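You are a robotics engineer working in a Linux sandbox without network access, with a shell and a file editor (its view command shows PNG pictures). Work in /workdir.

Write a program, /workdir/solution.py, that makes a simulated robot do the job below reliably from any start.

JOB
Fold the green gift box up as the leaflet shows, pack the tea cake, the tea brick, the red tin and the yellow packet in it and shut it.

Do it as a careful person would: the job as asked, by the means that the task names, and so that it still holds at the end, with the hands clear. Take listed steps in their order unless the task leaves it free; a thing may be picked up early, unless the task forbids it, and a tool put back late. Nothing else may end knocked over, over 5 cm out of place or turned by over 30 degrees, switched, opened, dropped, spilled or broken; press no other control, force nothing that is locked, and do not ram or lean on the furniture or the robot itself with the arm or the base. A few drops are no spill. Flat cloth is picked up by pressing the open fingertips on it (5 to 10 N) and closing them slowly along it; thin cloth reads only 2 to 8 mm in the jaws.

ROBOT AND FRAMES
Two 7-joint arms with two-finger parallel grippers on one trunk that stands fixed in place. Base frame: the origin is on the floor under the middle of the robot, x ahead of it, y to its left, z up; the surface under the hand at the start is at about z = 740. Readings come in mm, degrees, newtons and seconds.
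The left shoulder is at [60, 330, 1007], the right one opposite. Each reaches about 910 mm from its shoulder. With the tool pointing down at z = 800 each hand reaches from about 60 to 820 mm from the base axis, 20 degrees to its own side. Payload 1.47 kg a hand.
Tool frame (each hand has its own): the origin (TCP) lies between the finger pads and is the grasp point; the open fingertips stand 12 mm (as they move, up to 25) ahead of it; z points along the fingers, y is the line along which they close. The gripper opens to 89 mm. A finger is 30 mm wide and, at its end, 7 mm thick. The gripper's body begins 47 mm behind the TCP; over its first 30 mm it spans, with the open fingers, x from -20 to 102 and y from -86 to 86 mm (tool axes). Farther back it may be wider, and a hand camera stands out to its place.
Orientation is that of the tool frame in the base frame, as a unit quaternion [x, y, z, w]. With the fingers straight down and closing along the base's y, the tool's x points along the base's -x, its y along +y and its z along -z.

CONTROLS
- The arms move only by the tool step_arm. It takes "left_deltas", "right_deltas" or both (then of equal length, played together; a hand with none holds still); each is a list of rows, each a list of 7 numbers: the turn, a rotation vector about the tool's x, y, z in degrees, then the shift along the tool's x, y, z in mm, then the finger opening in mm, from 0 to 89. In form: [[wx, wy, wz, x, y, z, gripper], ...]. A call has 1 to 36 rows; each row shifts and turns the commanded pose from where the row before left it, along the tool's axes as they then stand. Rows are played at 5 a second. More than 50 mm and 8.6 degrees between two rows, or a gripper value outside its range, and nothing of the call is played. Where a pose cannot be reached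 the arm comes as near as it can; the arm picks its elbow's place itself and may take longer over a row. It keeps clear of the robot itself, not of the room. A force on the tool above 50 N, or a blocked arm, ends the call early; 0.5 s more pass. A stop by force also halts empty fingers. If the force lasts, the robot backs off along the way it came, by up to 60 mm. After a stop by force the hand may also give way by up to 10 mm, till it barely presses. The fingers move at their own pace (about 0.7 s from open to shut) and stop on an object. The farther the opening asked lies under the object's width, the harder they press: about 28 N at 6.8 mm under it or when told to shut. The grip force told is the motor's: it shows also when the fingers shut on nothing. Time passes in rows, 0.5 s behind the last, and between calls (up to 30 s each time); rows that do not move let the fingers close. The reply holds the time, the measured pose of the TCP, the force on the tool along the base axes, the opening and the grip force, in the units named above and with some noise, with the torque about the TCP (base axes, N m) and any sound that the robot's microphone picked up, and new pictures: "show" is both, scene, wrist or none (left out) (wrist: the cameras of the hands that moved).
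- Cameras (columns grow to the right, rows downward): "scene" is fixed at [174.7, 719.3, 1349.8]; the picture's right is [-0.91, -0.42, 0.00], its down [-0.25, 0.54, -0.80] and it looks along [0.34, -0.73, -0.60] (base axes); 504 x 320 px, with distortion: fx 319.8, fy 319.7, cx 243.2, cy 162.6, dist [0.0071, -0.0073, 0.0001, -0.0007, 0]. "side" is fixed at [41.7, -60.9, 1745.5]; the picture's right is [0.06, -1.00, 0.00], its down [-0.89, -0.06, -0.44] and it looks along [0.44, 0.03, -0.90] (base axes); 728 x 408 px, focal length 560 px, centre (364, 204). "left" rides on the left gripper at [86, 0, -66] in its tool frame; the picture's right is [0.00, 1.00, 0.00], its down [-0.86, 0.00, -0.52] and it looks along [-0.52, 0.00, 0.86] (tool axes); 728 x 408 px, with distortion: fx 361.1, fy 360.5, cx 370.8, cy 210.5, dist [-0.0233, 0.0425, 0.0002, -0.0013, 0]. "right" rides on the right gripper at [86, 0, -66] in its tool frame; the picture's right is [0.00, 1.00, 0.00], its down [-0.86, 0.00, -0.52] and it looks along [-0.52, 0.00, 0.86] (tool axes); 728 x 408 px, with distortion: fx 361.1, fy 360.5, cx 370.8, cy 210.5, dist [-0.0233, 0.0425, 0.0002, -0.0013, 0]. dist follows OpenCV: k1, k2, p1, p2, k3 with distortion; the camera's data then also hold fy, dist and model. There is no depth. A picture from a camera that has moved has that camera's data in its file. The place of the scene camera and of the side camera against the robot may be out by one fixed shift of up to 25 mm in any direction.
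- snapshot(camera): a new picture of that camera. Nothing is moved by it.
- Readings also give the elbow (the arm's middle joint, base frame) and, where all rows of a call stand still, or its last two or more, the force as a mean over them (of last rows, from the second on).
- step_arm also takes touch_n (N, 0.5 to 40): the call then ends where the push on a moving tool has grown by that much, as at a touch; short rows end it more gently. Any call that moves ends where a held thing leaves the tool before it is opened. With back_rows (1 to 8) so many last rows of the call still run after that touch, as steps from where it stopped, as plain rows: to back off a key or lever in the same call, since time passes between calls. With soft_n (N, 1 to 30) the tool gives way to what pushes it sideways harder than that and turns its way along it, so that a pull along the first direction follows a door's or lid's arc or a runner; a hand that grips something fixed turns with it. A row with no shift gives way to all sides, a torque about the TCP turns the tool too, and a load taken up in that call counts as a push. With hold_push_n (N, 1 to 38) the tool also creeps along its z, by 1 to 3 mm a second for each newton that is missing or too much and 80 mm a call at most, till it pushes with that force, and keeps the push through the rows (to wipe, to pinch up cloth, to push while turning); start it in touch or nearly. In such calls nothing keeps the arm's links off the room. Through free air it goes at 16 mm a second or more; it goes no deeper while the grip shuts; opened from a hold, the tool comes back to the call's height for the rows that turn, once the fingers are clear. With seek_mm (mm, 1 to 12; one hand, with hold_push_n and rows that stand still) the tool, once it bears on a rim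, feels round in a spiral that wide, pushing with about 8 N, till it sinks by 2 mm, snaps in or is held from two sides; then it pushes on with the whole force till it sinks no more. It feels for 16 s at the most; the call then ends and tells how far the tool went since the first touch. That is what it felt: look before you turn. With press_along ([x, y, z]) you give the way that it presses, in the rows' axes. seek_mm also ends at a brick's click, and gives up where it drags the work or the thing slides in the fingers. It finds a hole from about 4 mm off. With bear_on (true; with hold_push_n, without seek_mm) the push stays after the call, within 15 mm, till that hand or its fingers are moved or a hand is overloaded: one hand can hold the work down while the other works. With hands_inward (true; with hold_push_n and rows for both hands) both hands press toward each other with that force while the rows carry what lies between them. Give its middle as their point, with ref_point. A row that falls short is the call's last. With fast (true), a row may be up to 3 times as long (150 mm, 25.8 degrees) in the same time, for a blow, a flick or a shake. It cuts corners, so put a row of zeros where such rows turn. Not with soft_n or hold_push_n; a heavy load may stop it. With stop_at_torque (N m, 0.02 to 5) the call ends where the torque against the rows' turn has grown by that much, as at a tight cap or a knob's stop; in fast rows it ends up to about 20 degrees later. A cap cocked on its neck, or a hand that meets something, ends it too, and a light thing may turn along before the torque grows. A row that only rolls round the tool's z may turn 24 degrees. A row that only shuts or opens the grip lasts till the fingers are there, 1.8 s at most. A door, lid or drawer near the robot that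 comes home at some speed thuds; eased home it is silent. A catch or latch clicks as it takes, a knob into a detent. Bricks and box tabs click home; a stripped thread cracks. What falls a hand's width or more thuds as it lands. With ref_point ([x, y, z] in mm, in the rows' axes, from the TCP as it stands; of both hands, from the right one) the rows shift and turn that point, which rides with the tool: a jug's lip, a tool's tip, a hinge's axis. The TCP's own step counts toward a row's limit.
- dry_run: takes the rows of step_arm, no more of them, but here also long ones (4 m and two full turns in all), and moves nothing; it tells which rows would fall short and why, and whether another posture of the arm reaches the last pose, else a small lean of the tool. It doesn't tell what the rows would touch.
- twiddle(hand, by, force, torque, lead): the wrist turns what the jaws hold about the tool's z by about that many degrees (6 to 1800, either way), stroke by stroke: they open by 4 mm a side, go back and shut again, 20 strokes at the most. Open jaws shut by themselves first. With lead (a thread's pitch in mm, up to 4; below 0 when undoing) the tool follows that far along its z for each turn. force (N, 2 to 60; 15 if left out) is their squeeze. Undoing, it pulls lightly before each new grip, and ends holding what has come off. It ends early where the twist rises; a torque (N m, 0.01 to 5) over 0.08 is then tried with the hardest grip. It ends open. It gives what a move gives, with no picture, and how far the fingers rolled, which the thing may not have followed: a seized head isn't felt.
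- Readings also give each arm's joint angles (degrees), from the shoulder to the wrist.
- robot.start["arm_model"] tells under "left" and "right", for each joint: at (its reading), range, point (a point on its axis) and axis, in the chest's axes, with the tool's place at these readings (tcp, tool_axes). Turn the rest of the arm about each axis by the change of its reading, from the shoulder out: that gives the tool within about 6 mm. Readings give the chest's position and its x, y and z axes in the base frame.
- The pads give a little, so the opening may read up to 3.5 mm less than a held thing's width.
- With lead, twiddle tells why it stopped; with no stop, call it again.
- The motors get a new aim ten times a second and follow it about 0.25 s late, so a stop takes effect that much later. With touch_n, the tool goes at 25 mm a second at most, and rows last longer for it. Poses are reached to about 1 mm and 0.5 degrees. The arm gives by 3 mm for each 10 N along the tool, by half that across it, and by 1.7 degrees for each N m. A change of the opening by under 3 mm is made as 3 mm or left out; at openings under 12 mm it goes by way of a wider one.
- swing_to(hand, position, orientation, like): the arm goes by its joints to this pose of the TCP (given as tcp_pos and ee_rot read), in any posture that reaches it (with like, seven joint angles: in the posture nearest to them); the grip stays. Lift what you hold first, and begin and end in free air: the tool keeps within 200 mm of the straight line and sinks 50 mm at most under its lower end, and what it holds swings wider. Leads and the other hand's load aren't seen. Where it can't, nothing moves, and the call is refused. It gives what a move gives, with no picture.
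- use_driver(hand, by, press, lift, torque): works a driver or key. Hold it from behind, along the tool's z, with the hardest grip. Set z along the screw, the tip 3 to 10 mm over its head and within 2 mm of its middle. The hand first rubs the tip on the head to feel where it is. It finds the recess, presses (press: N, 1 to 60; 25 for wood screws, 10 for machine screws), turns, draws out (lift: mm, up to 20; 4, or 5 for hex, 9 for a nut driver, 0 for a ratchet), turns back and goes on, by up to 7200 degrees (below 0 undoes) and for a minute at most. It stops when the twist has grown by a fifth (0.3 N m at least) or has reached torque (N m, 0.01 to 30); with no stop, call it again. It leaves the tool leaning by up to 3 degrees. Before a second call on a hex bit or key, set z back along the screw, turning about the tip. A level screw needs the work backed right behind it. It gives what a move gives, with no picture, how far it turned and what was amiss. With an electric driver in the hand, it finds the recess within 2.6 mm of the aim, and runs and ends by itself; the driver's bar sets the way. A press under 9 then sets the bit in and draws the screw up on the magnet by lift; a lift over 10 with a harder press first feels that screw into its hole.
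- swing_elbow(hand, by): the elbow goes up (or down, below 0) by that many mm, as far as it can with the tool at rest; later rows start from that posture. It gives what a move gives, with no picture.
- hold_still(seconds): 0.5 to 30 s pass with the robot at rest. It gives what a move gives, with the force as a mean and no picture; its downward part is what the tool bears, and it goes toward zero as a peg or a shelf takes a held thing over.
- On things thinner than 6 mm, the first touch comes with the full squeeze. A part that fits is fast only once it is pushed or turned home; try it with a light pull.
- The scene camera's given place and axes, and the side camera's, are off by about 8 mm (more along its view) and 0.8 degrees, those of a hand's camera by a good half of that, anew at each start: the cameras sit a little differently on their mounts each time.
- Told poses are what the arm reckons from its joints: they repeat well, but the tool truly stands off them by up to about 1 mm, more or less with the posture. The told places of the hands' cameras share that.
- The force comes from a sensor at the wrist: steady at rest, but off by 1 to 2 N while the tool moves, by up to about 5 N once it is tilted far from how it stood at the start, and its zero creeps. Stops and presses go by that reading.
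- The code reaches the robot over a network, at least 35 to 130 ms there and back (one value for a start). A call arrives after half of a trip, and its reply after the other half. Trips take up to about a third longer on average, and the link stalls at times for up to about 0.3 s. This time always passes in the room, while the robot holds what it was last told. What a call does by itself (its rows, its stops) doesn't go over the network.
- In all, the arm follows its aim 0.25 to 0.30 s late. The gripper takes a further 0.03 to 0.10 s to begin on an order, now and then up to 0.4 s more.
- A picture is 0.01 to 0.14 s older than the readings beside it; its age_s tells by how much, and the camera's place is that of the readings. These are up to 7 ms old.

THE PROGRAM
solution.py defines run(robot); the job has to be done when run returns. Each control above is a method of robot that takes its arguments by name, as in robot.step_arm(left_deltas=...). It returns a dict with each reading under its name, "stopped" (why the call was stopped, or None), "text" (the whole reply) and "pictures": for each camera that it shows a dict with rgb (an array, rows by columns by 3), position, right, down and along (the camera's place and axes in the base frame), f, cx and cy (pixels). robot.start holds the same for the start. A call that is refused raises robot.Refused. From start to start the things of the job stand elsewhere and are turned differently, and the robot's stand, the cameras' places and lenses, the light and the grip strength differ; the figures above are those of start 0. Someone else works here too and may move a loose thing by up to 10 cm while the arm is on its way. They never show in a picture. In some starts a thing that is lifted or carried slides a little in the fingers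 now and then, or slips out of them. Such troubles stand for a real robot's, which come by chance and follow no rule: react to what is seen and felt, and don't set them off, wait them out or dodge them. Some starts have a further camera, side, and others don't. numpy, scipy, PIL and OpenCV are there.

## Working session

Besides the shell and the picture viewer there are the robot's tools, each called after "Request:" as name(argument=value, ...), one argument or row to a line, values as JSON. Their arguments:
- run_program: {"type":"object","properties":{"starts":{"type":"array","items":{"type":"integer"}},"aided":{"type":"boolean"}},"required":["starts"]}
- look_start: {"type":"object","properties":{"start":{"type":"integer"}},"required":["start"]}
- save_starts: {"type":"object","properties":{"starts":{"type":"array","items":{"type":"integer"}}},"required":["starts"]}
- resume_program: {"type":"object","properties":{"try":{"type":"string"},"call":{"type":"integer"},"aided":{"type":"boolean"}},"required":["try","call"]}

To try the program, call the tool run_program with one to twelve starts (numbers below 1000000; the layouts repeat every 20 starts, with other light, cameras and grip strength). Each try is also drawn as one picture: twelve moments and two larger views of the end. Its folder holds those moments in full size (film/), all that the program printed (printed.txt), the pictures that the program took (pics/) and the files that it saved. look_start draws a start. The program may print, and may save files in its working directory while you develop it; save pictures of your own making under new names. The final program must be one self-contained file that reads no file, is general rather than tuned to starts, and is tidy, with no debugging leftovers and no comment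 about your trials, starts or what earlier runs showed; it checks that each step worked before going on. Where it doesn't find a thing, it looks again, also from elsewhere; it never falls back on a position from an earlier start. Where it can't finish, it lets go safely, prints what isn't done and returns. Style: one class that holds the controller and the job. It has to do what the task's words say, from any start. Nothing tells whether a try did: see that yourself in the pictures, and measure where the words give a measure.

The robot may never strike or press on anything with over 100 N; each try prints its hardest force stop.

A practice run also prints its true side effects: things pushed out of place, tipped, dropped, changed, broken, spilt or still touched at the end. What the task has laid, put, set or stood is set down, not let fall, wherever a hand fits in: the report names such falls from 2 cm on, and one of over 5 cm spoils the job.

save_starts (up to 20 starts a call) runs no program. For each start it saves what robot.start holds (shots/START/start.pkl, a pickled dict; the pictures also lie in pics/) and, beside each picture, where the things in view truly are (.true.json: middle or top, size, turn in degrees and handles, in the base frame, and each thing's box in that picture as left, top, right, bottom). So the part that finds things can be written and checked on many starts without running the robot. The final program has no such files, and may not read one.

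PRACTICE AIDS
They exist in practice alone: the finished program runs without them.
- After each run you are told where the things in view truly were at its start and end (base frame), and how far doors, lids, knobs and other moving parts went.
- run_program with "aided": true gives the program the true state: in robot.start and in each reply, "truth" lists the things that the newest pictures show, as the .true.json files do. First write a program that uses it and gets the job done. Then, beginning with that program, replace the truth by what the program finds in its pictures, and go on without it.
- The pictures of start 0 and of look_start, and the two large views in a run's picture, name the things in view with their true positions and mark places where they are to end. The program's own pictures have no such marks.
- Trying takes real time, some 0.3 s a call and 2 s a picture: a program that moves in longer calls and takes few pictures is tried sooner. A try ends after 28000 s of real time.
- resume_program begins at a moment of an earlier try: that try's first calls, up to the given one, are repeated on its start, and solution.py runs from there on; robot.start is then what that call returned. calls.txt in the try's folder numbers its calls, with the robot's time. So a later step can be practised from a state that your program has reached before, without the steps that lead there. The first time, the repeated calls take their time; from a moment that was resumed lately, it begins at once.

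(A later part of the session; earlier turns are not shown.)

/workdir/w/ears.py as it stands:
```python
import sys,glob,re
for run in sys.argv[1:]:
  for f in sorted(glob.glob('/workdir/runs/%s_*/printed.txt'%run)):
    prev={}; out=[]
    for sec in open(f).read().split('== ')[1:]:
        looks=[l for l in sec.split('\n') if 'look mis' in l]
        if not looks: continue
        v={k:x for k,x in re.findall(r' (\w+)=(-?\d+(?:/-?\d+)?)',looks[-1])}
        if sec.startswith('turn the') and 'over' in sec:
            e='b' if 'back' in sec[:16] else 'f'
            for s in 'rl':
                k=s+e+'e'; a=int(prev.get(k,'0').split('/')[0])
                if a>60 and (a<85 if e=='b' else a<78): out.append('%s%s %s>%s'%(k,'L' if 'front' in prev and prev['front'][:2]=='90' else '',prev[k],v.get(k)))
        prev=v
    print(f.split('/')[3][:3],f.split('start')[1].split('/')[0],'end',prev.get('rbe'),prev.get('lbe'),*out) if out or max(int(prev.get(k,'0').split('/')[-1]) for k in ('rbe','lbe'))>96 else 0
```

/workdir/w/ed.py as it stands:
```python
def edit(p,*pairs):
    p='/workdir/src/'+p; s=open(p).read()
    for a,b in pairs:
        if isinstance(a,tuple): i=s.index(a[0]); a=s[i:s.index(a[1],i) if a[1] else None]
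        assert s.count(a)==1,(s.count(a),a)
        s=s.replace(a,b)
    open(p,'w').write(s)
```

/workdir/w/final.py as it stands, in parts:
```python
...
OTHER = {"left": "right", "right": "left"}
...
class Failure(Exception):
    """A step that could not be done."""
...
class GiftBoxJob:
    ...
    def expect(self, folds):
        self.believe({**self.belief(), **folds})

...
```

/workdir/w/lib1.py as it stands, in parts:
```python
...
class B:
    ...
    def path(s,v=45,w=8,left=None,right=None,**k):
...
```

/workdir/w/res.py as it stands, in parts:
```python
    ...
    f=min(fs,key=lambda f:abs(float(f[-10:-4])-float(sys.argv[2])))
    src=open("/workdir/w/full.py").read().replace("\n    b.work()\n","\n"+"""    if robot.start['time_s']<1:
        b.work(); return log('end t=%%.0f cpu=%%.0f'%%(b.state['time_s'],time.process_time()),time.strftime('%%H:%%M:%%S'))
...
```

```bash
cd /workdir; sed -n 901,1200p solution.py
```

```text
        Shade weakens a sign, so less of it will do just where the tea is expected.
        """
        near = max(middle[0] - extent[0], self.table_edge - 10)
        middle, extent = ((near + middle[0] + extent[0]) / 2, middle[1]), ((middle[0] + extent[0] - near) / 2, extent[1])
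        for colour, pattern, heights, period, least, needs_card in tea.signs:
            seen = self.search(sights, colour, pattern, 48, heights, np.arange(0, period, 4 * grain), middle, extent, grain)
            if tea.name in self.teas and np.linalg.norm(seen.spot - self.teas[tea.name].spot) < 8:
                least *= 0.6
            if seen.score > least and seen.spot[0] > self.table_edge + 12 and (not needs_card or self.on_card(seen.spot)):
                return seen
        return None

    def find_tea(self, tea):
        """Looks all over the table for a tea."""
        for overview in (None, *OVERVIEWS):
            seen = self.spotted(tea, self.overview(*overview) if overview else self.box_sights())
            if seen:
                return seen
        raise Failure(f"the {tea.name} was not found")

    # ---- holding and sliding the box

    @staticmethod
    def pressing(spot, away, lean, lift=0.0, gap=60):
        """Open fingertips on the card at a spot, or so high over it, with the hand leaning one way."""
        return Pose(spot + (15 * sind(lean) + lift) * Z, aim(-cosd(lean) * Z - sind(lean) * away, away), gap)

    def press(self, hand, down, force):
        """Sets a hovering hand on the card and pushes with a force (box frame), as far as the arm brings it up."""
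        self.move(hand, [down._replace(tip=down.tip + 8 * Z)], step=25)
        force = force * min(1, (MOST_GIVE - 3) / np.linalg.norm(self.give(hand, force)))
        self.move(hand, [down._replace(tip=down.tip + lift) for lift in (3 * Z, self.give(hand, force))], step=4)
        if self.state["stopped"] or self.force(hand)[2] < -0.4 * force[2]:
            raise Failure("the box is not under the hand as it should be")
        lacking = force + self.force(hand)
        if np.linalg.norm(lacking) > 4:
            self.push_more(hand, lacking)

    def push_more(self, hand, force):
        """Adds a force to the push of a hand."""
        at = self.pose(hand, aimed=False).tip
        beyond = self.pose(hand).tip - at + self.give(hand, force)
        self.move(hand, [self.pose(hand)._replace(tip=at + beyond * min(1, MOST_GIVE / np.linalg.norm(beyond)))], step=2)

    def hold_down(self, choices, force):
        """One hand presses the card to the table while the other goes to its work; gives that hand and its way's label.

        A choice holds a spot to press on, the way that the hand may lean, its opening and the other hand's ways.
        """
        (holder, worker), (down, label) = self.best_pair([
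            ([(self.pressing(spot, away, lean, 0, gap), [self.pressing(spot, away, lean, lift, gap) for lift in (70, 0)])
              for lean in (15, 30, 0)], ways) for spot, away, gap, ways in choices], force)
        return self.take_places(holder, worker, down, force), label

    def take_places(self, holder, worker, down, force):
        """Follows two plans: one hand goes to press on the box, then the other, which is given, to its work."""
        self.holder = holder.hand
        self.confirm(self.travel(holder))
        self.press(holder.hand, down, force)
        self.confirm(self.travel(worker, alone=False))
        return worker.hand

    def let_go(self, hand, wider=4):
        now = self.pose(hand, aimed=False)
        now = now._replace(gap=min(max(now.gap, self.width(hand)) + wider, 89))
        self.move(hand, [now] * (1 + wider // 4) + [now._replace(tip=now.tip + 70 * Z)], step=25)

    def slid(self, points, slide, share=1.0):
        """Where points of the box come to (base frame) when it is slid by x and y and turned about its middle."""
        middle = self.to_base([0, 68, 0])
        return (self.to_base(points) - middle) @ turn(Z, share * slide[2]).T + middle + share * np.array([*slide[:2], 0])

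    def best_slide(self):
        """The least slide that brings every flap within easy reach and clear of the leaflet, with the box on the table."""
        edges = np.array([flap.crease + flap.length * flap.out for flap in (*SIDES, *WINGS, TUCK, INNER)]
                         + [(x, y, 0) for x in (-125, 125) for y in (-115, 115)])
        body = np.array([(x, y, 0) for x in (-85, 85) for y in (-85, 240)])
        shoulders = np.array([self.chain[hand]["points"][0, :2] for hand in HANDS])

        def cost(slide):
            points = self.slid(edges, slide)
            reach = np.linalg.norm(points[:, None, :2] - shoulders, axis=2).min(axis=1)
            faults = [reach.max() - 665, 300 - reach.min(), 235 - points[:, 0].min(), 55 - self.from_leaflet(points).min(),
                      3 * (abs(wrap(self.yaw + slide[2], 180)) - 28), 2 * (self.table_edge + 15 - self.slid(body, slide)[:, 0].min())]
            # Both arms have to reach the lid, and they get in each other's way there if it points away from the robot.
            stretch = cdist(self.slid([[0, 219, 0]], slide)[:, :2], shoulders).max() - 675
            askew = np.degrees(np.arcsin(-sind(self.yaw + slide[2]))) - 14
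            effort = np.hypot(*slide[:2]) + 4 * abs(slide[2]) + (240 if max(self.folds.values()) > 60 else 120) * any(slide)
            return 10 * np.maximum(faults, 0).sum() + 5 * max(stretch, 0) + 8 * max(askew, 0) + effort

        return min(product(range(-210, 100, 15), range(-90, 91, 30), range(-30, 31, 5)), key=cost) if self.slides < 7 else (0, 0, 0)

    def slide_box(self, slide):
        """Slides the blank under both hands."""
        toward = turn(Z, -self.yaw) @ -X

        def way(y, lean):
            down = self.pressing(np.array([0, y, CARD]) + 25 * toward, toward, lean)
            return [down._replace(tip=down.tip + 70 * Z)] + [
                Pose(self.to_box(self.slid(down.tip, slide, share)), turn(Z, share * slide[2]) @ down.axes, down.gap) for share in np.linspace(0, 1, 5)]

        # The farther apart the hands are, the less they slip in turning it.
        spots = [(front, back) for front in (-105, -20)[self.folds["front"] > 10:] for back in (255, 205)]
        plans, ways = self.best_pair([[[(way(y, lean),) * 2 for lean in (0, 12, 24)] for y in pair] for pair in spots])
        self.slides += 1
        for plan, way in zip(plans, ways):
            self.confirm(self.travel(plan, alone=plan is plans[0]))
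            self.press(plan.hand, way[1], -12 * Z)
        self.move_both({plan.hand: [pose._replace(tip=pose.tip + self.give(plan.hand, 5 * unit(way[-1].tip - way[1].tip + 1e-3 * Z) - 12 * Z))
                                    for pose in way[2:]] for plan, way in zip(plans, ways)}, step=8, swing=2)
        for hand in HANDS:
            self.let_go(hand)
        origin = self.slid(np.zeros(3), slide)
        self.expect({"x": origin[0], "y": origin[1], "yaw": self.yaw + slide[2]})

    def leeway(self, spots, slide):
        """How far teas at these spots would be out of the way of the sliding blank, and of the fingers at its flaps."""
        swept = np.vstack([self.slid(self.corners, slide, share) for share in np.linspace(0, 1, 8)])
        fingers = self.slid(np.array([flap.crease + (flap.length + 14) * flap.out + along * np.cross(flap.out, Z)
                                      for flap in (*SIDES, *WINGS, TUCK, INNER) for along in (-25, 0, 25)]), slide)
        return np.minimum(cdist(spots, swept[:, :2]).min(axis=1) - 42, cdist(spots, fingers[:, :2]).min(axis=1) - 52)

    def in_the_way(self, slide):
        return [tea for tea in TEAS if tea.name in self.teas and not self.set_down.get(tea.name)
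                and self.leeway([self.teas[tea.name].spot], slide)[0] < 0]

    def has_room(self):
        slide = self.best_slide()
        return not any(slide) and not self.in_the_way(slide)

    def make_room(self):
        """Sets teas aside that lie in the way, and slides the blank to where it can be folded."""
        slide = self.best_slide()
        for tea in self.in_the_way(slide):
            spots = self.teas[tea.name].spot + np.array(list(product(range(-200, 201, 10), repeat=2)))
            others = [seen.spot for name, seen in self.teas.items() if name != tea.name] + [self.box_middle()]
            spare = np.min([self.leeway(spots, slide) - 34, cdist(spots, others).min(axis=1) - 105, spots[:, 0] - self.table_edge - 70,
                            560 - np.abs(spots[:, 1]), self.from_leaflet(np.c_[spots, np.full(len(spots), self.table)]) - 110], axis=0)
            aside = spots[np.argmin(cdist(spots, [self.teas[tea.name].spot])[:, 0] - 10 * np.minimum(spare, 0))]
            self.carry(tea, self.to_box([*aside, self.table]), self.corners[:, 2].max() + 25, [None])
        if any(slide):
            self.slide_box(slide)

    # ---- folding

    @staticmethod
    def at_edge(flap, angle, lean, gap, below=0.0, offset=0.0):
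        """An open hand, leaning outward, whose outer finger meets a flap with its pad so far past the edge."""
        radial, normal = cosd(angle) * flap.out + sind(angle) * Z, cosd(angle) * Z - sind(angle) * flap.out
        along, across = -sind(lean) * flap.out - cosd(lean) * Z, cosd(lean) * flap.out - sind(lean) * Z
        edge = flap.crease + flap.length * radial - (1.5 if below else 0.7) * normal
        corner = edge + below * (along if angle + lean < 90 else -radial)
        return Pose(corner - across * gap / 2 + offset, aim(along, np.cross(flap.out, Z)), gap)

    def on_edge(self, hand, flap, angle, lean, gap, below, inward, upward):
        """The same, pushing toward the crease and round it with these forces."""
        force = upward * (cosd(angle) * Z - sind(angle) * flap.out) - inward * (cosd(angle) * flap.out + sind(angle) * Z)
        return self.at_edge(flap, angle, lean, gap, below, self.give(hand, force) + 0.1 * (force @ flap.out) * flap.out)

    def outline(self, flap, steps):
        """The way points of some steps (see on_edge), after one above the flap's edge."""
        return [self.at_edge(flap, 0, 6, steps[0][2], 0, 15 * flap.out + 50 * Z)] + [self.at_edge(flap, *step[:4]) for step in steps]

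    def feel_edge(self, hand, flap, gap):
        """Slides a fingertip over the table up to a flat flap's edge; gives the flap as it was felt to lie."""
        self.move(hand, [self.at_edge(flap, 0, 6, gap, 0, 10 * flap.out + up * Z) for up in (4, 4, -1.5, -1.5)])
        for inward in (3, 7, 11):
            self.move(hand, [self.at_edge(flap, 0, 6, gap, 0, self.give(hand, -3 * (Z + flap.out)) - Z - inward * flap.out)] * 2, step=4)
            push, off = self.force(hand) @ flap.out, self.pose(hand, aimed=False).tip - self.at_edge(flap, 0, 6, gap).tip
            if push > 5 and off[2] < 1.5:
                return flap._replace(crease=flap.crease + (off @ flap.out + 0.1 * push) * flap.out)
        raise Failure(f"the edge of the {flap.name} is not felt")

    def pry(self, hand, flap, lift):
        """Pushes a finger's pad against a flat flap's edge and lifts it by the friction there, so that a finger fits under it.

        Gives the flap as it was felt to lie.
        """
        gap, (angle, lean, last_gap) = lift[0][2], lift[-1][:3]
        for push in (16, 18, 20):
            felt = flap = self.feel_edge(hand, flap, gap)
            for _ in range(3):
                self.move(hand, [self.on_edge(hand, felt, 0, 6, gap, 0, 16, -5)] * 3, step=4)
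                lacking = push - self.force(hand) @ flap.out
                felt = felt._replace(crease=felt.crease - np.clip(0.4 * lacking, -2, 4) * flap.out)
                if -2 < lacking < 1.5:
                    break
            self.move(hand, [self.on_edge(hand, felt, *step) for step in lift], step=3.5, swing=4)
            self.rest(hand)
            laden = self.force(hand)
            self.move(hand, [self.on_edge(hand, felt, angle - 15, 0.6 * lean, last_gap, 0, 3, 0),
                             self.at_edge(felt, 0.45 * angle, 0.45 * lean, last_gap, 0, 13 * flap.out)], step=9)
            self.rest(hand)
            if np.linalg.norm(laden - self.force(hand)) > 1.2:
                return felt
        raise Failure(f"the {flap.name} slips off the finger")

    def feel_crease(self, hand, flap):
        """Slides a finger's pad down a nearly upright flap till its tip bears on the crease; gives the flap as it was felt to lie."""
        foot, outward = self.at_edge(flap, 78, 12, 24, flap.length - 3.5), sind(78) * flap.out - cosd(78) * Z
        self.move(hand, [self.at_edge(flap, 78, 12, 24, 10, 2 * outward), foot._replace(tip=foot.tip + 2 * outward)], step=8)
        for inward in (0, 3, 6, 9, 12):
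            self.move(hand, [foot._replace(tip=foot.tip + self.give(hand, -8 * flap.out) - inward * flap.out)] * 3, step=4)
            push, off = self.force(hand) @ flap.out, self.pose(hand, aimed=False).tip - foot.tip
            if push > 8:
                felt = flap._replace(crease=flap.crease + (off @ outward + 0.1 * push) * flap.out)
                self.move(hand, [self.at_edge(felt, 78, 12, 24, below, 2 * outward) for below in (flap.length - 3.5, 10)], step=8)
                return felt
        raise Failure(f"the crease of the {flap.name} is not felt")

    @staticmethod
    def strokes(flap, lean):
        """Steps (see on_edge) that lift a flap off the table by its edge, and then bend it over by its face."""
        gap = min(flap.length + 8, 56)
        lift = [(0, np.degrees(3.6 / gap), gap, 0, 18, -2), (8, -3, gap, 0, 21, 2), (16, -2, gap + 4, 0, 24, 4),
                (25, 3, gap + 4, 0, 21, 4), (35, 8, gap + 4, 0, 19, 4), (45, 13, gap + 4, 0, 18, 4)]
        # Beyond 140 degrees a side's ears bear on the floor, and it takes more force.
        bend = [(15, 6, gap, 10, 3, 0), (25, 8, gap, 10, 7, 2), (35, 10, 40, 10, 8, 4), (50, 12, 32, 10, 6, 4), (65, 12, 24, 10, 5, 3),
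                *((angle, 12 + (lean - 12) * share, 17, 11 - share, 0, 4 + 2 * share + np.clip(angle - 140, 0, 5) * ("side" in flap.name))
                  for angle, share in zip([*np.linspace(78, 124, 5), *np.linspace(132, flap.overfold, 3)], (0.2, 0.5, 0.8, *[1] * 5)))]
        return lift, bend

    def raise_flap(self, flap):
        """Holds the box down with one hand, while the other raises a flap and creases it, further if it sprang back too far."""
        def ways(offset):
            shifted = flap._replace(crease=flap.crease + offset, overfold=flap.overfold + further)
            return [((shifted, lean), self.outline(shifted, sum(self.strokes(shifted, lean), []))) for lean in (16, 5, 27)]

        angle, middle, along = self.folds[flap.name], np.array([*flap.crease[:2], CARD]), np.cross(flap.out, Z)
        further = np.clip(1.5 * (LEAST_FOLD[flap.name] - angle), 1, 4) if angle > 60 else 0
        # The farther the holding hand is off the line of the push, the more the box tends to turn under it.
        hand, (flap, lean) = self.hold_down([
            (middle - 115 * flap.out, -flap.out, 60, ways(0)),
            *((middle - 108 * flap.out + 12 * way, unit(way - flap.out), 60, ways(-12 * way)) for way in (along, -along)),
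            *((middle - (flap.length + 55) * flap.out + 44 * way, way, 80, ways(-24 * way)) for way in (along, -along))], 9 * flap.out - 38 * Z)
        lift, bend = self.strokes(flap, lean)
        bend = [step for step in bend if step[0] > min(angle, 70) - 25]
        if angle < 14:
            flap = self.pry(hand, flap, lift)
        else:
            self.move(hand, [self.at_edge(flap, *bend[0][:4], 10 * flap.out + 45 * Z)], step=10)
        self.push_more(OTHER[hand], 8 * Z - 4 * flap.out)
        self.move(hand, [self.at_edge(flap, *bend[0][:4], 10 * flap.out)], step=10)
        self.move(hand, [self.on_edge(hand, flap, *step) for step in bend[:-8]], step=6, swing=4)
        flap = self.feel_crease(hand, flap)
        self.move(hand, [self.on_edge(hand, flap, *step) for step in bend[-8:-3]], step=6, swing=4)
        self.move(hand, [self.on_edge(hand, flap, *step) for step in bend[-3:]], step=1.5)
        self.state = self.robot.hold_still(seconds=8)
        self.move(hand, [self.at_edge(flap, *step[:4]) for step in bend[-4:-9:-1]], step=5)
        self.move(hand, [self.at_edge(flap, 66, 8, 30, 10, up * Z) for up in (0, 40)], step=12)
        self.let_go(OTHER[hand])
        self.expect({flap.name: 0.6 * flap.overfold})

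    @staticmethod
    def ear_way(side, end, wall, ear):
        """Way points for shut fingers to push an ear in; side and end are signs along x and y, wall and ear the creases' angles."""
        up, inward = cosd(wall) * side * X + sind(wall) * Z, cosd(wall) * Z - sind(wall) * side * X

        def pose(angle, clear=0.0, rise=0.0):
            along, normal = cosd(angle) * end * Y + sind(angle) * inward, cosd(angle) * inward - sind(angle) * end * Y
            roll = np.clip(angle, 45, 135) - 90
            facing = cosd(roll) * side * X + sind(roll) * end * Y
            tip = np.array([side * 86.5, end * 78.2, 1.5]) + 18 * up + 36 * along - (9 + clear) * normal
            return Pose(tip + rise * Z, aim(-Z, side * facing), 0)

        push = [pose(angle) for angle in np.linspace(0, EAR_OVERFOLD[end] + (np.clip(85 - ear, 1, 8) if ear > 60 else 0), 10)]
        return [pose(min(ear, -25), 22, 50), pose(min(ear, -25), 22), *push, pose(110), pose(76, 6), pose(76, 6, 55)]

    def fold_ears(self, end):
        """Turns in the two ears at the front (-1) or the back (1), as far as they aren't yet."""
        ears = {f"{name} {'back' if end > 0 else 'front'} ear": (side, self.folds[name + " side"]) for name, side in (("right", 1), ("left", -1))}
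        ways = {name: self.ear_way(side, end, wall, self.folds[name]) for name, (side, wall) in ears.items() if not self.folded(name)}
        spots = [110] if end < 0 else [-105, 220] if self.folds["front"] < 10 else [220]
        hand, _ = self.hold_down([(np.array([0, y, CARD]), np.sign(y) * Y, 60, [(None, sum(ways.values(), []))]) for y in spots], -30 * Z)
        for name, way in ways.items():
            self.move(hand, way[:1] * 2)
            if not self.move(hand, way[1:2], step=5, touch_n=8):
                raise Failure(f"the fingers come down on the {name}")
            self.turned.add(name)
            self.move(hand, way[2:-3], step=12)
            self.state = self.robot.hold_still(seconds=6)
            self.move(hand, way[-3:], step=20)
            self.expect({name: 90})
        self.let_go(OTHER[hand])

    @staticmethod
    def forward_at(angle):
        """The way that a front panel points when it is raised by an angle."""
        return sind(angle) * Z - cosd(angle) * Y

    def over_wall(self, wall, gap, offset=0.0, lean=0.0):
        """Fingers, leaning inward, that reach down to just over the front wall's top crease, the outer pad on the card."""
        up = self.forward_at(90 + lean)
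        tip = FRONT.crease + 47.1 * self.forward_at(wall) + 0.7 * up + max(gap - CARD, 0) / 2 * np.cross(up, X)
        return Pose(tip + offset, aim(-up, -X), gap)

    def rolling(self, wall, bend):
        """The inner finger pushes the inner wall with the edge of its pad, while the outer one backs the front wall.
```

```bash
cd /workdir; sed -n 1201,1440p solution.py
```

```text
        wall is the front wall's angle, bend that of the two creases along its top together.
        """
        lengths = (47.1, 6.7, np.interp(bend, [80, 110, 150], [24, 34, 43]), 4.5)
        pad = FRONT.crease - 3 * (Y + Z) + sum(length * self.forward_at(wall + angle)
                                               for length, angle in zip(lengths, (0, min(0.8 * bend, 97), bend, bend - 90)))
        lean, inward = np.interp(bend, [60, 80, 98, 140], [10, 22, 22, 0]), self.forward_at(wall + 90)
        across = self.forward_at(180 - lean)
        gap = ((pad - FRONT.crease) @ inward + CARD / 2) / (across @ inward)
        return Pose(pad - gap / 2 * across, aim(self.forward_at(270 - lean), -X), gap)

    def squaring_way(self):
        """Way points for shut fingers to push both sides upright, which lean out after their ears were turned."""
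        over = self.corners[:, 2].max() + 20
        return [Pose(np.array([side * x, -45, z]), aim(-Z, -X), 0) for side in (1, -1)
                for x, z in ((130, over), (130, 38), (112, 38), *[(100, 38)] * 3, (120, 38), (120, over))]

    def at_inner(self, wall, gap, reach, lean=0.0):
        """The same fingers, but so far up the inner wall."""
        return self.over_wall(wall, gap, 6.7 * self.forward_at(wall + 10) + reach * self.forward_at(90 + lean), lean)

    def creasing_ways(self, wall, bend):
        """Way points to stand the front panels up by the inner wall, to pinch them lower down and to fold the front wall out from there."""
        if wall + bend < 50:
            wall, reach, lean = 33, 31, -6
            enter = [self.at_edge(FRONT._replace(length=chord), angle, 12, 40, 11) for angle, chord in
                     ((9, 108), (9, 97), (14, 94), (22, 92), (35, 90))] + [self.at_inner(wall, 40, reach, lean)]
        else:
            reach, lean = 20, 0
            outside = min(self.corners[:, 1].min() - 10 - self.at_inner(wall, CARD, 0).tip[1], -10)
            enter = [(pose := self.at_inner(wall, 75, reach))._replace(tip=pose.tip + outside * Y + up * Z) for up in (65, 0)]
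        stand = [self.at_inner(wall, gap, reach, lean) for gap in (40, 30, 20, 12, 0, 0, 0)]
        stand += [self.at_inner(angle, 0, reach - 1) for angle in np.linspace(wall, 80, 5)[1:]]
        stand += [self.at_inner(80, gap, reach - 1) for gap in (0, 16, 16)] + [self.at_inner(76, 16, reach - 1, 12)]
        # The lean keeps the fingertip out of the groove of the inner crease on its way down.
        pinch = [self.over_wall(76, 16, 0, 12)] * 2 + [self.over_wall(80, gap) for gap in (16, 16, 0, 0, 0)]
        crease = [self.over_wall(angle, 0, -inward * self.forward_at(angle), lean) for angle, lean, inward in
                  ((89, 0, 0), (89, 0, 0), (70, 0, 0), (55, 0, 1), (40, 3, 2), (25, 8, 3), (10, 18, 3), *[(10, 20, 3)] * 4, (28, 18, 0), (45, 16, 0))]
        return enter + stand, pinch, crease

    def rolling_ways(self):
        """Way points to get behind the creased front wall, to push it up and to roll the inner wall down."""
        push = [self.rolling(*angles) for angles in ((45, 60), (58, 70), (70, 78), (80, 83), (87, 86))]
        behind = ([self.over_wall(45, 56, up * Z - 14 * Y, 6) for up in (0, 0, 65)]
                  + [push[0]._replace(tip=push[0].tip - 25 * Y + up * Z) for up in (45, -5)])
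        return behind, push, [self.rolling(*angles) for angles in ((88, 94), (88, 104), (88, 116), (89, 128), (90, 140), (90, 150))]

    @staticmethod
    def astride(gap, offset=0.0):
        """Fingers down at the foot of the upright front wall, the outer one on its outer face."""
        return Pose(np.array([0, -83.1 + max(gap, 10) / 2, 4.5]) + offset, aim(-Z, -X), gap)

    def pinch_top(self, hand, way):
        """Pinches the front panels down to the wall's top crease; a fingertip that stays higher would bend the wrong one."""
        for outward in (0, 5, 10):
            self.move(hand, [pose._replace(tip=pose.tip - outward * Y * (pose is way[0])) for pose in way], step=8)
            if self.width(hand) > 2 * CARD or self.pose(hand, aimed=False).tip[2] < way[-1].tip[2] + 4:
                return
            self.move(hand, [self.over_wall(80, 16, 10 * Z)] * 3)
        raise Failure("a fingertip catches on the inner crease")

    def roll_front(self):
        """Raises the front wall and rolls the inner wall down over the ears; gives the hand, which is then astride the two.

        The inner wall only gets over the ears if the wall's top crease gives first, so that one is broken in beforehand.
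        """
        wall, bend = self.folds["front"], self.folds["top"] + self.folds["inner"]
        lift = [(angle, lean, 56, 0, push, 2 * (angle > 0)) for angle, lean, push in
                ((0, 3.7, 18), (6, -1, 20), (14, -1, 22), (25, 4, 22), (35, 9, 20), (45, 15, 20), (56, 22, 20))]
        square, pried = self.squaring_way(), self.outline(INNER, lift) if wall + bend < 50 else []
        (stand, pinch, crease), (behind, push, roll) = self.creasing_ways(wall, bend), self.rolling_ways()
        hand = self.hold_floor(square + pried + stand + pinch + crease + behind + push + roll, -9 * Y - 36 * Z)
        self.move(hand, square + (pried or stand)[:1], step=25)
        if 2 * wall + bend < 14:
            self.pry(hand, INNER, lift)
        self.push_more(OTHER[hand], 9 * Y + 10 * Z)
        self.move(hand, stand, step=8)
        self.pinch_top(hand, pinch)
        if 0.5 * CARD < self.width(hand) < 2 * CARD:
            self.move(hand, crease, step=5)
            self.move(hand, behind, step=20)
        elif self.width(hand) > 2 * CARD and not pried:
            # A top crease that is broken in already folds up under the pinch.
            self.move(hand, [self.over_wall(80, 56, up * Z - 8 * Y) for up in (0, 0, 0, 45)] + behind[-2:], step=20)
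        else:
            raise Failure("the front wall is not between the fingers")
        self.move(hand, push, step=10)
        if not self.move(hand, roll, step=4, touch_n=24) and self.pose(hand, aimed=False).tip[2] > 18:
            raise Failure("the inner wall catches on the ears")
        return hand

    def hold_floor(self, way, force):
        return self.hold_down([(np.array([0, 45, CARD]), Y, 30, [(None, way)])], force)[0]

    def clamp(self, hand):
        """Pinches the inner wall to the front wall; while its tabs stick on the floor, the pinch is eased up and rocked."""
        self.push_more(OTHER[hand], 6 * Y - 6 * Z)
        self.move(hand, [self.astride(gap) for gap in (26, 26, 20, 20, 14, 14, 0, 0, 0, 0)])
        for _ in range(4):
            if self.width(hand) < 2 * CARD:
                raise Failure("the front wall is not between the fingers")
            if self.width(hand) < 11:
                return
            self.move(hand, [self.astride(0, offset) for offset in (10 * Z, 10 * Z - 5 * Y, -5 * Y, 0, 0, 0)], step=2)
        raise Failure("the inner wall sticks on the floor")

    def fold_front(self):
        """Folds the inner wall down against the front wall, then presses on their top till both tabs have clicked home."""
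        self.locked, self.clicks = {}, 0
        if self.folds["front"] < 78:
            hand = self.roll_front()
        else:
            way = [self.astride(56, up * Z - 4 * Y) for up in (80, 6)]
            hand = self.hold_floor(way, -26 * Z)
            self.move(hand, way, step=15)
        self.clamp(hand)
        self.move(hand, [self.astride(30, up * Z - 10 * Y) for up in (3, 3, 60)], step=25)
        for x, force in ((0, 25), (48, 35), (-48, 35)):
            if self.clicks < 2:
                self.move(hand, [self.astride(0, x * X + 60 * Z)] * 4)
                self.press(hand, self.astride(0, x * X + 45.5 * Z), -force * Z)
                self.move(hand, [self.astride(0, x * X + 60 * Z)], step=10)
        self.let_go(OTHER[hand])
        self.locked = LOCKED
        self.expect(LOCKED)

    # ---- packing

    def grasps(self, tea):
        """Upright hand poses at a tea's foot that leave the fingers room; they take it by its width if they can."""
        seen = self.teas[tea.name]
        others = self.to_box(np.reshape([[*other.spot, 0] for name, other in self.teas.items() if name != tea.name], (-1, 3)))
        raised = self.corners[self.corners[:, 2] > 2 * CARD]
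        foot = self.to_box([*seen.spot, self.table])
        foot[2] = CARD * self.on_card(seen.spot)
        found = []
        for roll in range(0, 180, 90 if tea.symmetry else 45):
            pose = Pose(foot, aim(-Z, turn(Z, seen.heading + roll - self.yaw) @ X), (tea.length if roll else tea.width) + SPARE_GAP)
            fingers = [(foot + pose.axes @ [x, side * (pose.gap / 2 + 4), 0])[:2] for side in (1, -1) for x in (-12, 0, 12)]
            room = min(cdist(fingers, others[:, :2]).min(initial=99) - 28, cdist(fingers, raised[:, :2]).min(initial=99), 18)
            found.append((room - pose.gap / 4, pose))
        most = max(merit for merit, _ in found)
        return [pose for merit, pose in found if merit == most]

    def carrying_way(self, grasp, spot, height, facing, lean):
        """Way points over a tea, down at it, up with it, over a spot and down there; the hand may lean toward the robot."""
        tilt = turn(Y, lean * np.sign((turn(Z, self.yaw) @ grasp.axes)[0, 0]))
        taken, put = grasp.axes @ tilt, (grasp.axes if facing is None else aim(-Z, facing)) @ tilt
        grip = grasp.gap - SPARE_GAP - SQUEEZE
        here, there = (foot + (3.5 + 15 * sind(lean)) * Z for foot in (grasp.tip, spot))
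        return [Pose(here + 75 * Z, taken, grasp.gap), Pose(here, taken, grasp.gap), Pose(here + (height - grasp.tip[2]) * Z, taken, grip),
                Pose(there + (height - spot[2]) * Z, put, grip), Pose(there, put, grip)]

    def holds(self, hand):
        return abs(self.width(hand) - self.gap[hand] - SQUEEZE + 1) < 3.2

    def hover_over(self, tea, spot, height, facings):
        """Brings a hand over a tea and takes a closer look; gives the hand and the way points to carry the tea by."""
        for _ in range(4):
            before = self.teas[tea.name] = self.teas.get(tea.name) or self.find_tea(tea)
            plan, (_, down, up, over, placed) = self.best_plan([(lean / 2, self.carrying_way(grasp, spot, height, facing, lean))
                                                                for lean, grasp, facing in product((0, 20), self.grasps(tea), facings)])
            hand = self.travel(plan)
            seen = self.spotted(tea, [self.sight(hand)], before.spot, (90, 90), 1)
            if not seen:
                del self.teas[tea.name]
                self.failed.append(plan)
                continue
            self.teas[tea.name] = seen
            shift = turn(Z, -self.yaw) @ [*(seen.spot - before.spot), 0]
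            spin = wrap(seen.heading - before.heading, tea.symmetry) if tea.symmetry else 0
            if np.linalg.norm(shift) < 15 and abs(spin) < 15:
                return hand, [Pose(pose.tip + shift, turn(Z, spin) @ pose.axes, pose.gap) for pose in (down, up)] + [over, placed]
        raise Failure(f"the {tea.name} is never where it was seen")

    def pick_up(self, hand, tea, down, grip):
        self.move(hand, [down._replace(tip=down.tip + 28 * Z)] * 2)
        if not self.move(hand, [down], step=5, touch_n=6):
            raise Failure(f"the fingers met something at the {tea.name}")
        self.move(hand, [down._replace(gap=gap) for gap in [grip + SQUEEZE + 8] * 3 + [grip] * 3])
        if not self.holds(hand):
            self.shift(hand, 0, gap=down.gap)
            raise Failure(f"the {tea.name} is not between the fingers")

    def bring(self, hand, tea, way, **options):
        """Moves a held tea; tells whether it got to the end of the way."""
        arrived = self.move(hand, way, carrying=True, **options)
        if not self.holds(hand):
            raise Failure(f"the {tea.name} slipped out")
        return arrived

    def lower(self, hand, tea, placed):
        """Lowers a held tea till it stands; tells whether that is about as low as it should be."""
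        if self.bring(hand, tea, [placed._replace(tip=placed.tip + 8 * Z)], step=5, touch_n=6):
            self.bring(hand, tea, [placed._replace(tip=placed.tip - 4 * Z)], step=1.5, touch_n=4)
        return self.pose(hand, aimed=False).tip[2] < placed.tip[2] + 14

    def carry(self, tea, spot, height, facings):
        """Takes a tea at a height to a spot (box frame) and sets it down, facing one of some ways or (None) as it was.

        If something is in its way, the tea goes back to where it came from.
        """
        hand, (down, up, over, placed) = self.hover_over(tea, spot, height, facings)
        self.pick_up(hand, tea, down, up.gap)
        seen = self.teas.pop(tea.name)
        delivered = self.bring(hand, tea, [up, over, over], step=28) and self.lower(hand, tea, placed)
        if not delivered:
            self.bring(hand, tea, [self.pose(hand)._replace(tip=np.array([*self.pose(hand).tip[:2], over.tip[2]])), up], step=28)
            placed = down._replace(gap=up.gap)
            self.lower(hand, tea, placed)
        self.shift(hand, 0, gap=up.gap + SQUEEZE + 8)
        self.shift(hand, 70 * Z, step=25)
        spin = Rotation.from_matrix(placed.axes @ down.axes.T).as_rotvec(degrees=True)[2]
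        self.teas[tea.name] = Match(seen.score, self.to_base(placed.tip)[:2], seen.heading + spin)
        if not delivered:
            raise Failure(f"something is in the way of the {tea.name}")

    def pack(self, tea):
        self.set_down[tea.name] = False
        self.carry(tea, np.array([*tea.place, CARD]), WALL + 12, (Y, -Y))
        self.set_down[tea.name] = True

    def packed(self, tea):
        """Whether a tea was set down in the box and shows at its place there."""
        seen = self.set_down.get(tea.name) and self.spotted(tea, self.sights, self.origin, (85, 85), 1.5)
        if seen:
            self.teas[tea.name] = seen
        return bool(seen) and np.linalg.norm(self.to_box([*seen.spot, 0])[:2] - tea.place) < 14

    # ---- shutting

    @staticmethod
    def on_lid(back, lid, along, off=0.0):
        """A point so far along the lid and so far off its inner side, with the back wall and the lid at these angles from the table."""
        return (np.array([0, 81.6, 1.5]) + 47 * np.array([0, cosd(back), sind(back)])
                + along * np.array([0, cosd(lid), sind(lid)]) + off * np.array([0, -sind(lid), cosd(lid)]))

    @staticmethod
    def shoehorn(lean, offset=0.0):
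        """Fingertips on the front wall's top, leaning outward, with their narrow sides just inside the wall."""
        axes = aim(sind(lean) * Y - cosd(lean) * Z, -Y)
```

```bash
cd /workdir; head -c 1500 runs/084_start218/calls.txt; echo; for s in 201 218 227; do echo == $s; grep -n -i "stop\|touch" runs/084_start$s/calls.txt | cut -c1-220 | head -24; done
```

```text
1 1.6 s swing_to
2 3.1 s step_arm
3 6.7 s swing_to
4 8.2 s step_arm
5 8.3 s snapshot
6 8.6 s snapshot
7 16.7 s swing_to
8 18.2 s step_arm
9 18.3 s snapshot
10 23.4 s swing_to
11 24.9 s step_arm
12 25.1 s snapshot
13 28.1 s swing_to
14 34.5 s swing_to
15 36.0 s step_arm
16 36.2 s snapshot
17 41.3 s swing_to
18 42.8 s step_arm
19 42.9 s snapshot
20 46.2 s swing_to
21 48.1 s step_arm
22 51.3 s step_arm
23 52.2 s step_arm
24 53.9 s step_arm
25 55.6 s step_arm
26 81.9 s step_arm
27 83.8 s swing_to
28 87.9 s swing_to
29 89.4 s step_arm
30 92.7 s swing_to
31 94.2 s step_arm
32 94.4 s snapshot
33 94.5 s snapshot
34 103.4 s swing_to
35 105.1 s step_arm
36 105.2 s snapshot
37 111.6 s step_arm
38 113.5 s step_arm
39 115.4 s step_arm
40 117.1 s step_arm
41 118.8 s step_arm
42 121.6 s step_arm
43 123.1 s step_arm
44 124.4 s step_arm
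45 126.9 s swing_to
46 128.6 s step_arm
47 128.7 s snapshot
48 130.3 s step_arm
49 131.8 s step_arm
50 132.9 s step_arm
51 135.5 s swing_to
52 137.2 s step_arm
53 137.4 s snapshot
54 138.9 s step_arm
55 141.2 s step_arm
56 142.2 s step_arm
57 144.7 s step_arm
58 146.2 s step_arm
59 148.0 s step_arm
60 149.7 s step_arm
61 150.9 s step_arm
62 152.4 s swing_to
63 153.9 s step_arm
64 155.0 s step_arm
65 159.0 s swing_to
66 160.5 s step_arm
67 160.6 s snapshot
68 160.8 s snapshot
69 169.8 s swing_to
70 171.5 s step_arm
71 171.6 s snapshot
72 173.4 s step_arm
73 175.3 s step_arm
74 177.2 s step_arm
75 178.1 s step_arm
76 180.5 s step_arm
77 182.1 s step_arm
78 183.2
== 201
== 218
== 227
```

```bash
cd /workdir; for s in 200 201 204 208 211 213 214 215 216 218 225 227; do echo -n "$s: "; python3 - <<E
L=[l.split() for l in open('runs/084_start$s/calls.txt') if l.strip()]
out=[]
for a,b in zip(L,L[1:]):
    if b[3]=='hold_still': out.append(f"{b[0]}@{float(b[1]):.0f}({float(b[1])-float(a[1]):.0f})")
print(' '.join(out))
E
done; python3 w/ears.py 082 2>&1 | tail -30; cat src/05_dev.py | head -60; cat src/90_dev.py | head -70
```

```text
200: 81@193(9) 120@278(8) 144@338(7) 149@359(6) 171@422(7) 176@442(7) 256@633(8) 295@712(9) 331@786(8) 446@1049(5) 491@1168(11)
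201: 82@200(9) 121@291(9) 147@361(7) 173@430(7) 195@494(7) 200@514(7) 284@717(9) 322@798(9) 361@884(9) 458@1102(5) 505@1227(11)
204: 137@298(9) 175@385(9) 199@451(7) 204@472(7) 227@539(7) 232@559(7) 315@767(9) 356@859(9) 395@945(9) 492@1173(5) 541@1306(11)
208: 94@215(9) 134@301(8) 158@366(6) 163@386(6) 185@447(7) 190@468(7) 283@680(8) 324@768(8) 362@854(8) 478@1125(4) 527@1251(10)
211: 92@225(9) 133@320(9) 157@386(7) 162@406(7) 184@472(7) 189@492(7) 272@696(9) 311@795(9) 348@888(9) 446@1118(5) 491@1242(11)
213: 60@167(9) 98@252(9) 122@313(7) 127@333(7) 150@396(7) 155@416(7) 239@615(9) 278@701(9) 314@776(9) 411@992(5) 458@1112(11)
214: 104@228(9) 143@311(9) 167@371(7) 172@393(7) 195@456(7) 200@476(7) 282@671(9) 320@751(8) 358@828(9) 455@1040(4) 502@1158(11)
215: 81@188(9) 121@277(9) 145@340(7) 150@360(7) 172@425(7) 177@445(6) 261@642(9) 301@733(9) 339@819(9) 436@1047(5) 483@1172(11)
216: 105@235(9) 144@324(9) 168@387(7) 173@407(7) 196@476(7) 201@497(7) 284@706(9) 323@797(9) 361@885(9) 458@1111(5) 505@1244(11)
218: 108@250(9) 150@342(9) 174@406(7) 200@478(7) 223@546(7) 228@566(7) 335@803(9) 375@900(9) 413@991(9) 510@1214(5) 559@1351(11)
225: 80@187(9) 122@288(9) 146@353(6) 151@373(6) 173@437(7) 178@457(6) 277@686(9) 317@771(8) 355@854(8) 453@1071(4) 499@1191(11)
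227: 107@272(9) 147@371(9) 172@442(7) 177@462(7) 199@526(7) 204@546(7) 287@754(9) 325@837(9) 364@925(9) 460@1132(5) 505@1252(11)
082 163 end 97 103 lbeL 84>101
082 187 end 99 94
082 197 end 98 91
import pickle, time, sys
INFO={}
ARM={'left': {'at': [39.02, -17.59, -15.07, 122.69, -4.7, 74.37, -154.1], 'range': [[-175.0, 175.0], [-116.0, 118.0], [-175.0, 175.0], [-3.0, 181.0], [-175.0, 175.0], [-95.0, 178.0], [-175.0, 175.0]], 'point': [[60.0, 330.0, 0.0], [60.0, 330.0, 0.0], [-8.8, 385.8, 279.3], [37.3, 365.9, 294.6], [355.6, 218.5, 276.8], [355.6, 218.5, 276.8], [424.0, 185.4, 179.8]], 'axis': [[0.0, 0.0, -1.0], [0.6296, 0.7769, 0.0], [0.2348, -0.1903, -0.9532], [0.4154, 0.9062, -0.0786], [-0.8664, 0.4205, 0.2692], [0.4367, 0.8996, 0.0003], [-0.0003, -0.0002, 1.0]], 'slides': [False, False, False, False, False, False, False], 'tcp': [424.0, 185.4, 30.0], 'tool_axes': [[-1.0, -0.0001, -0.0003], [-0.0001, 1.0, 0.0002], [0.0003, 0.0002, -1.0]]}, 'right': {'at': [85.84, -22.77, -51.11, 115.88, -17.88, 79.39, -139.61], 'range': [[-175.0, 175.0], [-116.0, 118.0], [-175.0, 175.0], [-3.0, 181.0], [-175.0, 175.0], [-95.0, 178.0], [-175.0, 175.0]], 'point': [[60.0, -330.0, 0.0], [60.0, -330.0, 0.0], [51.8, -443.1, 270.2], [94.7, -415.8, 282.9], [376.8, -206.9, 292.5], [376.8, -206.9, 292.5], [434.8, -157.6, 195.5]], 'axis': [[0.0, 0.0, 1.0], [-0.9974, 0.0726, 0.0], [-0.0281, -0.3861, 0.922], [-0.5741, 0.7614, 0.3013], [0.7486, 0.6371, -0.1838], [-0.6482, 0.7615, -0.0005], [0.0006, -0.0002, -1.0]], 'slides': [False, False, False, False, False, False, False], 'tcp': [434.8, -157.7, 45.7], 'tool_axes': [[-1.0, -0.0004, -0.0006], [-0.0004, 1.0, -0.0002], [0.0006, -0.0002, -1.0]]}}
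np.set_printoptions(precision=1,suppress=True,linewidth=200)
def log(*a,**k): print(*a,**k)
DEEP=True; TEAS_LOG=False
SH={'front wall':'front','wall top':'top','inner wall':'inner','back wall':'back','lid':'lid','lid flap':'tuck','right lid wing':'right wing','left lid wing':'left wing',**{n:n for n in ('right front ear','left front ear','right back ear','left back ear','right side','left side')}}
def truth(job,o,setbox=False):
    a={}
    for t in o.get('truth',[]):
        n=t['name'].replace('green gift box ','')
        if n in SH: a[SH[n]]=t['now']
        elif n=='green gift box':
            a['box']=(*t['centre'],t['yaw'],t['tilt'])
            if setbox: job.expect({'x':t['centre'][0],'y':t['centre'][1],'yaw':t['yaw']})
        elif 'centre' in t: job.__dict__.setdefault('tr',{})[n]=t
    job.__dict__.setdefault('ang',{}).update(a); return a
def see(job,msg='',cams=('side',),setbox=False,quiet=False):
    a={}
    for c in cams: a.update(truth(job,job.robot.snapshot(camera=c if c in job.robot.start.get('pictures',{}) else 'scene'),setbox))
    if not quiet: print('SEE',msg,' '.join(f'{k}={v}' for k,v in sorted(a.items()) if k=='box' or abs(v)>.9))
    return a


    def rep(self, m, hands, names): #D
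        snd = [l for l in self.state.get('text', '').split('\n') if 'sound' in l or 'click' in l.lower() or 'heard' in l] #D
        a = truth(self, self.state) #D
        if names and DEEP: a = see(self, quiet=True) #D
        log(' ', m, *[f"{h[0]} {self.pose(h, False).tip} F{self.force(h)} g{self.width(h)}" for h in hands], *[f"{"".join(w[0] for w in n.split()) if " " in n else n}={a[n]:.0f}" for n in names if n in a], *(['box %.0f %.0f %.0f %.0f %.0f' % a['box']] if 'box' in a else []), *snd) #D

    def compare_truth(self, m, sights, v): #D
        a = self.__dict__.get('ang', {}) #D
        b = a.get('box', (self.origin[0], self.origin[1], 0, self.yaw)) #D
        log(' ', m, 'mis %.3f' % self.misfit(sights, v), 'vs truth %.1f %.1f %.1f' % (v['x'] - b[0], v['y'] - b[1], wrap(v['yaw'] - b[3])), 'vs last %.1f %.1f %.1f' % (v['x'] - self.origin[0], v['y'] - self.origin[1], v['yaw'] - self.yaw), #D
            *[f"{''.join(w[0] for w in n.split()) if ' ' in n else n}={v[n]:.0f}" + (f"/{a[n]:.0f}" if n in a else "") for n in self.folds if m == 'look' and (abs(v[n]) > 1 or abs(a.get(n, 0)) > 2)]) #D

    def compare_tea(self, tea, seen, least): #D
        t = self.__dict__.get('tr', {}).get(tea.name) #D
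        if seen.score < least: return #D
        if not t and not TEAS_LOG and tea.name in self.teas and np.linalg.norm(seen.spot - self.teas[tea.name].spot) < 8: return #D
        if t and not TEAS_LOG and np.linalg.norm(seen.spot - t['centre'][:2]) < 6: return #D
        log(' ', tea.name, '%.2f' % seen.score, seen.spot - (t['centre'][:2] if t else 0), round(wrap(seen.heading - (t['yaw'] if t else 0), tea.symmetry)) if tea.symmetry else '') #D

    def dump(self): #D
        d = {k: getattr(self, k) for k in ('table', 'table_edge', 'mounts', 'tints', 'set_down', 'locked', 'turned')} #D
        d.update(belief=self.belief(), leaflet=tuple(self.leaflet), teas={k: tuple(v) for k, v in self.teas.items()}) #D
        pickle.dump(d, open('state_%06.1f.pkl' % self.state['time_s'], 'wb')) #D
```

```bash
cd /workdir; cat w/full.py; cat mk.sh; grep -n "def fold_ears" -A 26 src/30_fold.py; sed -n 160,182p runs/084_start218/calls.txt | tr '\n' ';'; ls runs/084_start218/pics | grep png | tr '\n' ' ' | cut -c1-900
```

```text
class Tap:
    def __init__(s,r): s.r=r; s.job=None; s.start={'arm_model':ARM,**r.start}
    def __getattr__(s,n): return getattr(s.r,n)
    def snapshot(s,camera):
        o=s.r.snapshot(camera=camera); truth(s.job,o); return o
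def work_from(b,k):
    b.survey=lambda:0; b.steps=lambda:GiftBoxJob.steps(b)[k:]; b.work()
def run(robot):
    global DEEP
    DEEP='truth' in robot.start
    t=Tap(robot); b=t.job=GiftBoxJob(t); truth(b,robot.start); log('wall',time.strftime('%H:%M:%S'))
    b.work()
    log('end t=%.0f cpu=%.0f'%(b.state['time_s'],time.process_time()),time.strftime('%H:%M:%S'))
cd /workdir; cat src/[0-9]*.py "$@" > solution.py; python3 -m py_compile solution.py
133:    def fold_ears(self, end):
134-        """Turns in the two ears at the front (-1) or the back (1), as far as they aren't yet."""
135-        ears = {f"{name} {'back' if end > 0 else 'front'} ear": (side, self.folds[name + " side"]) for name, side in (("right", 1), ("left", -1))}
136-        ways = {name: self.ear_way(side, end, wall, self.folds[name]) for name, (side, wall) in ears.items() if not self.folded(name)}
137-        spots = [110] if end < 0 else [-105, 220] if self.folds["front"] < 10 else [220]
138-        hand, _ = self.hold_down([(np.array([0, y, CARD]), np.sign(y) * Y, 60, [(None, sum(ways.values(), []))]) for y in spots], -30 * Z)
139-        for name, way in ways.items():
140-            self.move(hand, way[:1] * 2)
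141-            if not self.move(hand, way[1:2], step=5, touch_n=8):
142-                raise Failure(f"the fingers come down on the {name}")
143-            self.turned.add(name)
144-            self.move(hand, way[2:-3], step=12)
145-            self.rep('over', [hand], [name]) #D
146-            self.state = self.robot.hold_still(seconds=6)
147-            self.move(hand, way[-3:], step=20)
148-            self.expect({name: 90})
149-        self.let_go(OTHER[hand])
150-
151-    @staticmethod
152-    def forward_at(angle):
153-        """The way that a front panel points when it is raised by an angle."""
154-        return sind(angle) * Z - cosd(angle) * Y
155-
156-    def over_wall(self, wall, gap, offset=0.0, lean=0.0):
157-        """Fingers, leaning inward, that reach down to just over the front wall's top crease, the outer pad on the card."""
158-        up = self.forward_at(90 + lean)
159-        tip = FRONT.crease + 47.1 * self.forward_at(wall) + 0.7 * up + max(gap - CARD, 0) / 2 * np.cross(up, X)
160 363.2 s step_arm;161 363.3 s snapshot;162 363.5 s snapshot;163 377.0 s swing_to;164 378.7 s step_arm;165 378.9 s snapshot;166 380.3 s step_arm;167 383.0 s step_arm;168 387.9 s swing_to;169 389.6 s step_arm;170 389.8 s snapshot;171 391.1 s step_arm;172 394.1 s step_arm;173 399.4 s step_arm;174 406.0 s hold_still;175 409.1 s step_arm;176 411.6 s step_arm;177 414.2 s step_arm;178 417.3 s step_arm;179 419.2 s step_arm;180 420.3 s step_arm;181 425.9 s swing_to;182 427.4 s step_arm;000_left.png 000_right.png 000_scene.png 000_side.png 006_left.png 007_right.png 011_left.png 015_left.png 020_right.png 024_right.png 042_left.png 043_right.png 047_right.png 061_left.png 068_right.png 085_left.png 086_right.png 090_right.png 101_left.png 102_right.png 106_left.png 113_right.png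 145_left.png 146_right.png 151_right.png 157_left.png 192_left.png 193_right.png 197_left.png 202_right.png 221_left.png 222_right.png 226_left.png 231_right.png 246_left.png 247_right.png 251_right.png 256_left.png 276_left.png 277_right.png 280_right.png 287_left.png 328_left.png 329_right.png 334_left.png 340_right.png 391_left.png 392_right.png 397_left.png 403_right.png 433_left.png 434_right.png 439_left.png 445_right.png 472_left.png 473_right.png 476_left.png 490_left.png 491_right.png 495_right.png 511_left.png 512_right.png 515_left.png 528_left.png 529_right.png 533_right.png 549_left
```

```bash
cd /workdir; python3 - <<'E'
import sys
sys.path.insert(0,'/workdir/w'); from ed import edit
edit('30_fold.py',("""                raise Failure(f"the fingers come down on the {name}")
""","""                self.rep('on ear', [hand, OTHER[hand]], [*ways, 'right side', 'left side']) #D
                raise Failure(f"the fingers come down on the {name}")
            self.rep('down', [hand, OTHER[hand]], [*ways, 'right side', 'left side']) #D
"""),("self.rep('over', [hand], [name]) #D","self.rep('over', [hand, OTHER[hand]], [*ways, 'right side', 'left side']) #D"),
("""            self.expect({name: 90})
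        self.let_go""","""            self.rep('back', [hand, OTHER[hand]], [*ways, 'right side', 'left side']) #D
            self.expect({name: 90})
        self.let_go"""))
E
sed 's/    b.work()$/    b.steps=lambda:GiftBoxJob.steps(b)[:3]; b.work()/' w/full.py > w/part3.py; tail -4 w/part3.py; sh mk.sh w/part3.py
```

```text
    DEEP='truth' in robot.start
    t=Tap(robot); b=t.job=GiftBoxJob(t); truth(b,robot.start); log('wall',time.strftime('%H:%M:%S'))
    b.steps=lambda:GiftBoxJob.steps(b)[:3]; b.work()
    log('end t=%.0f cpu=%.0f'%(b.state['time_s'],time.process_time()),time.strftime('%H:%M:%S'))
```

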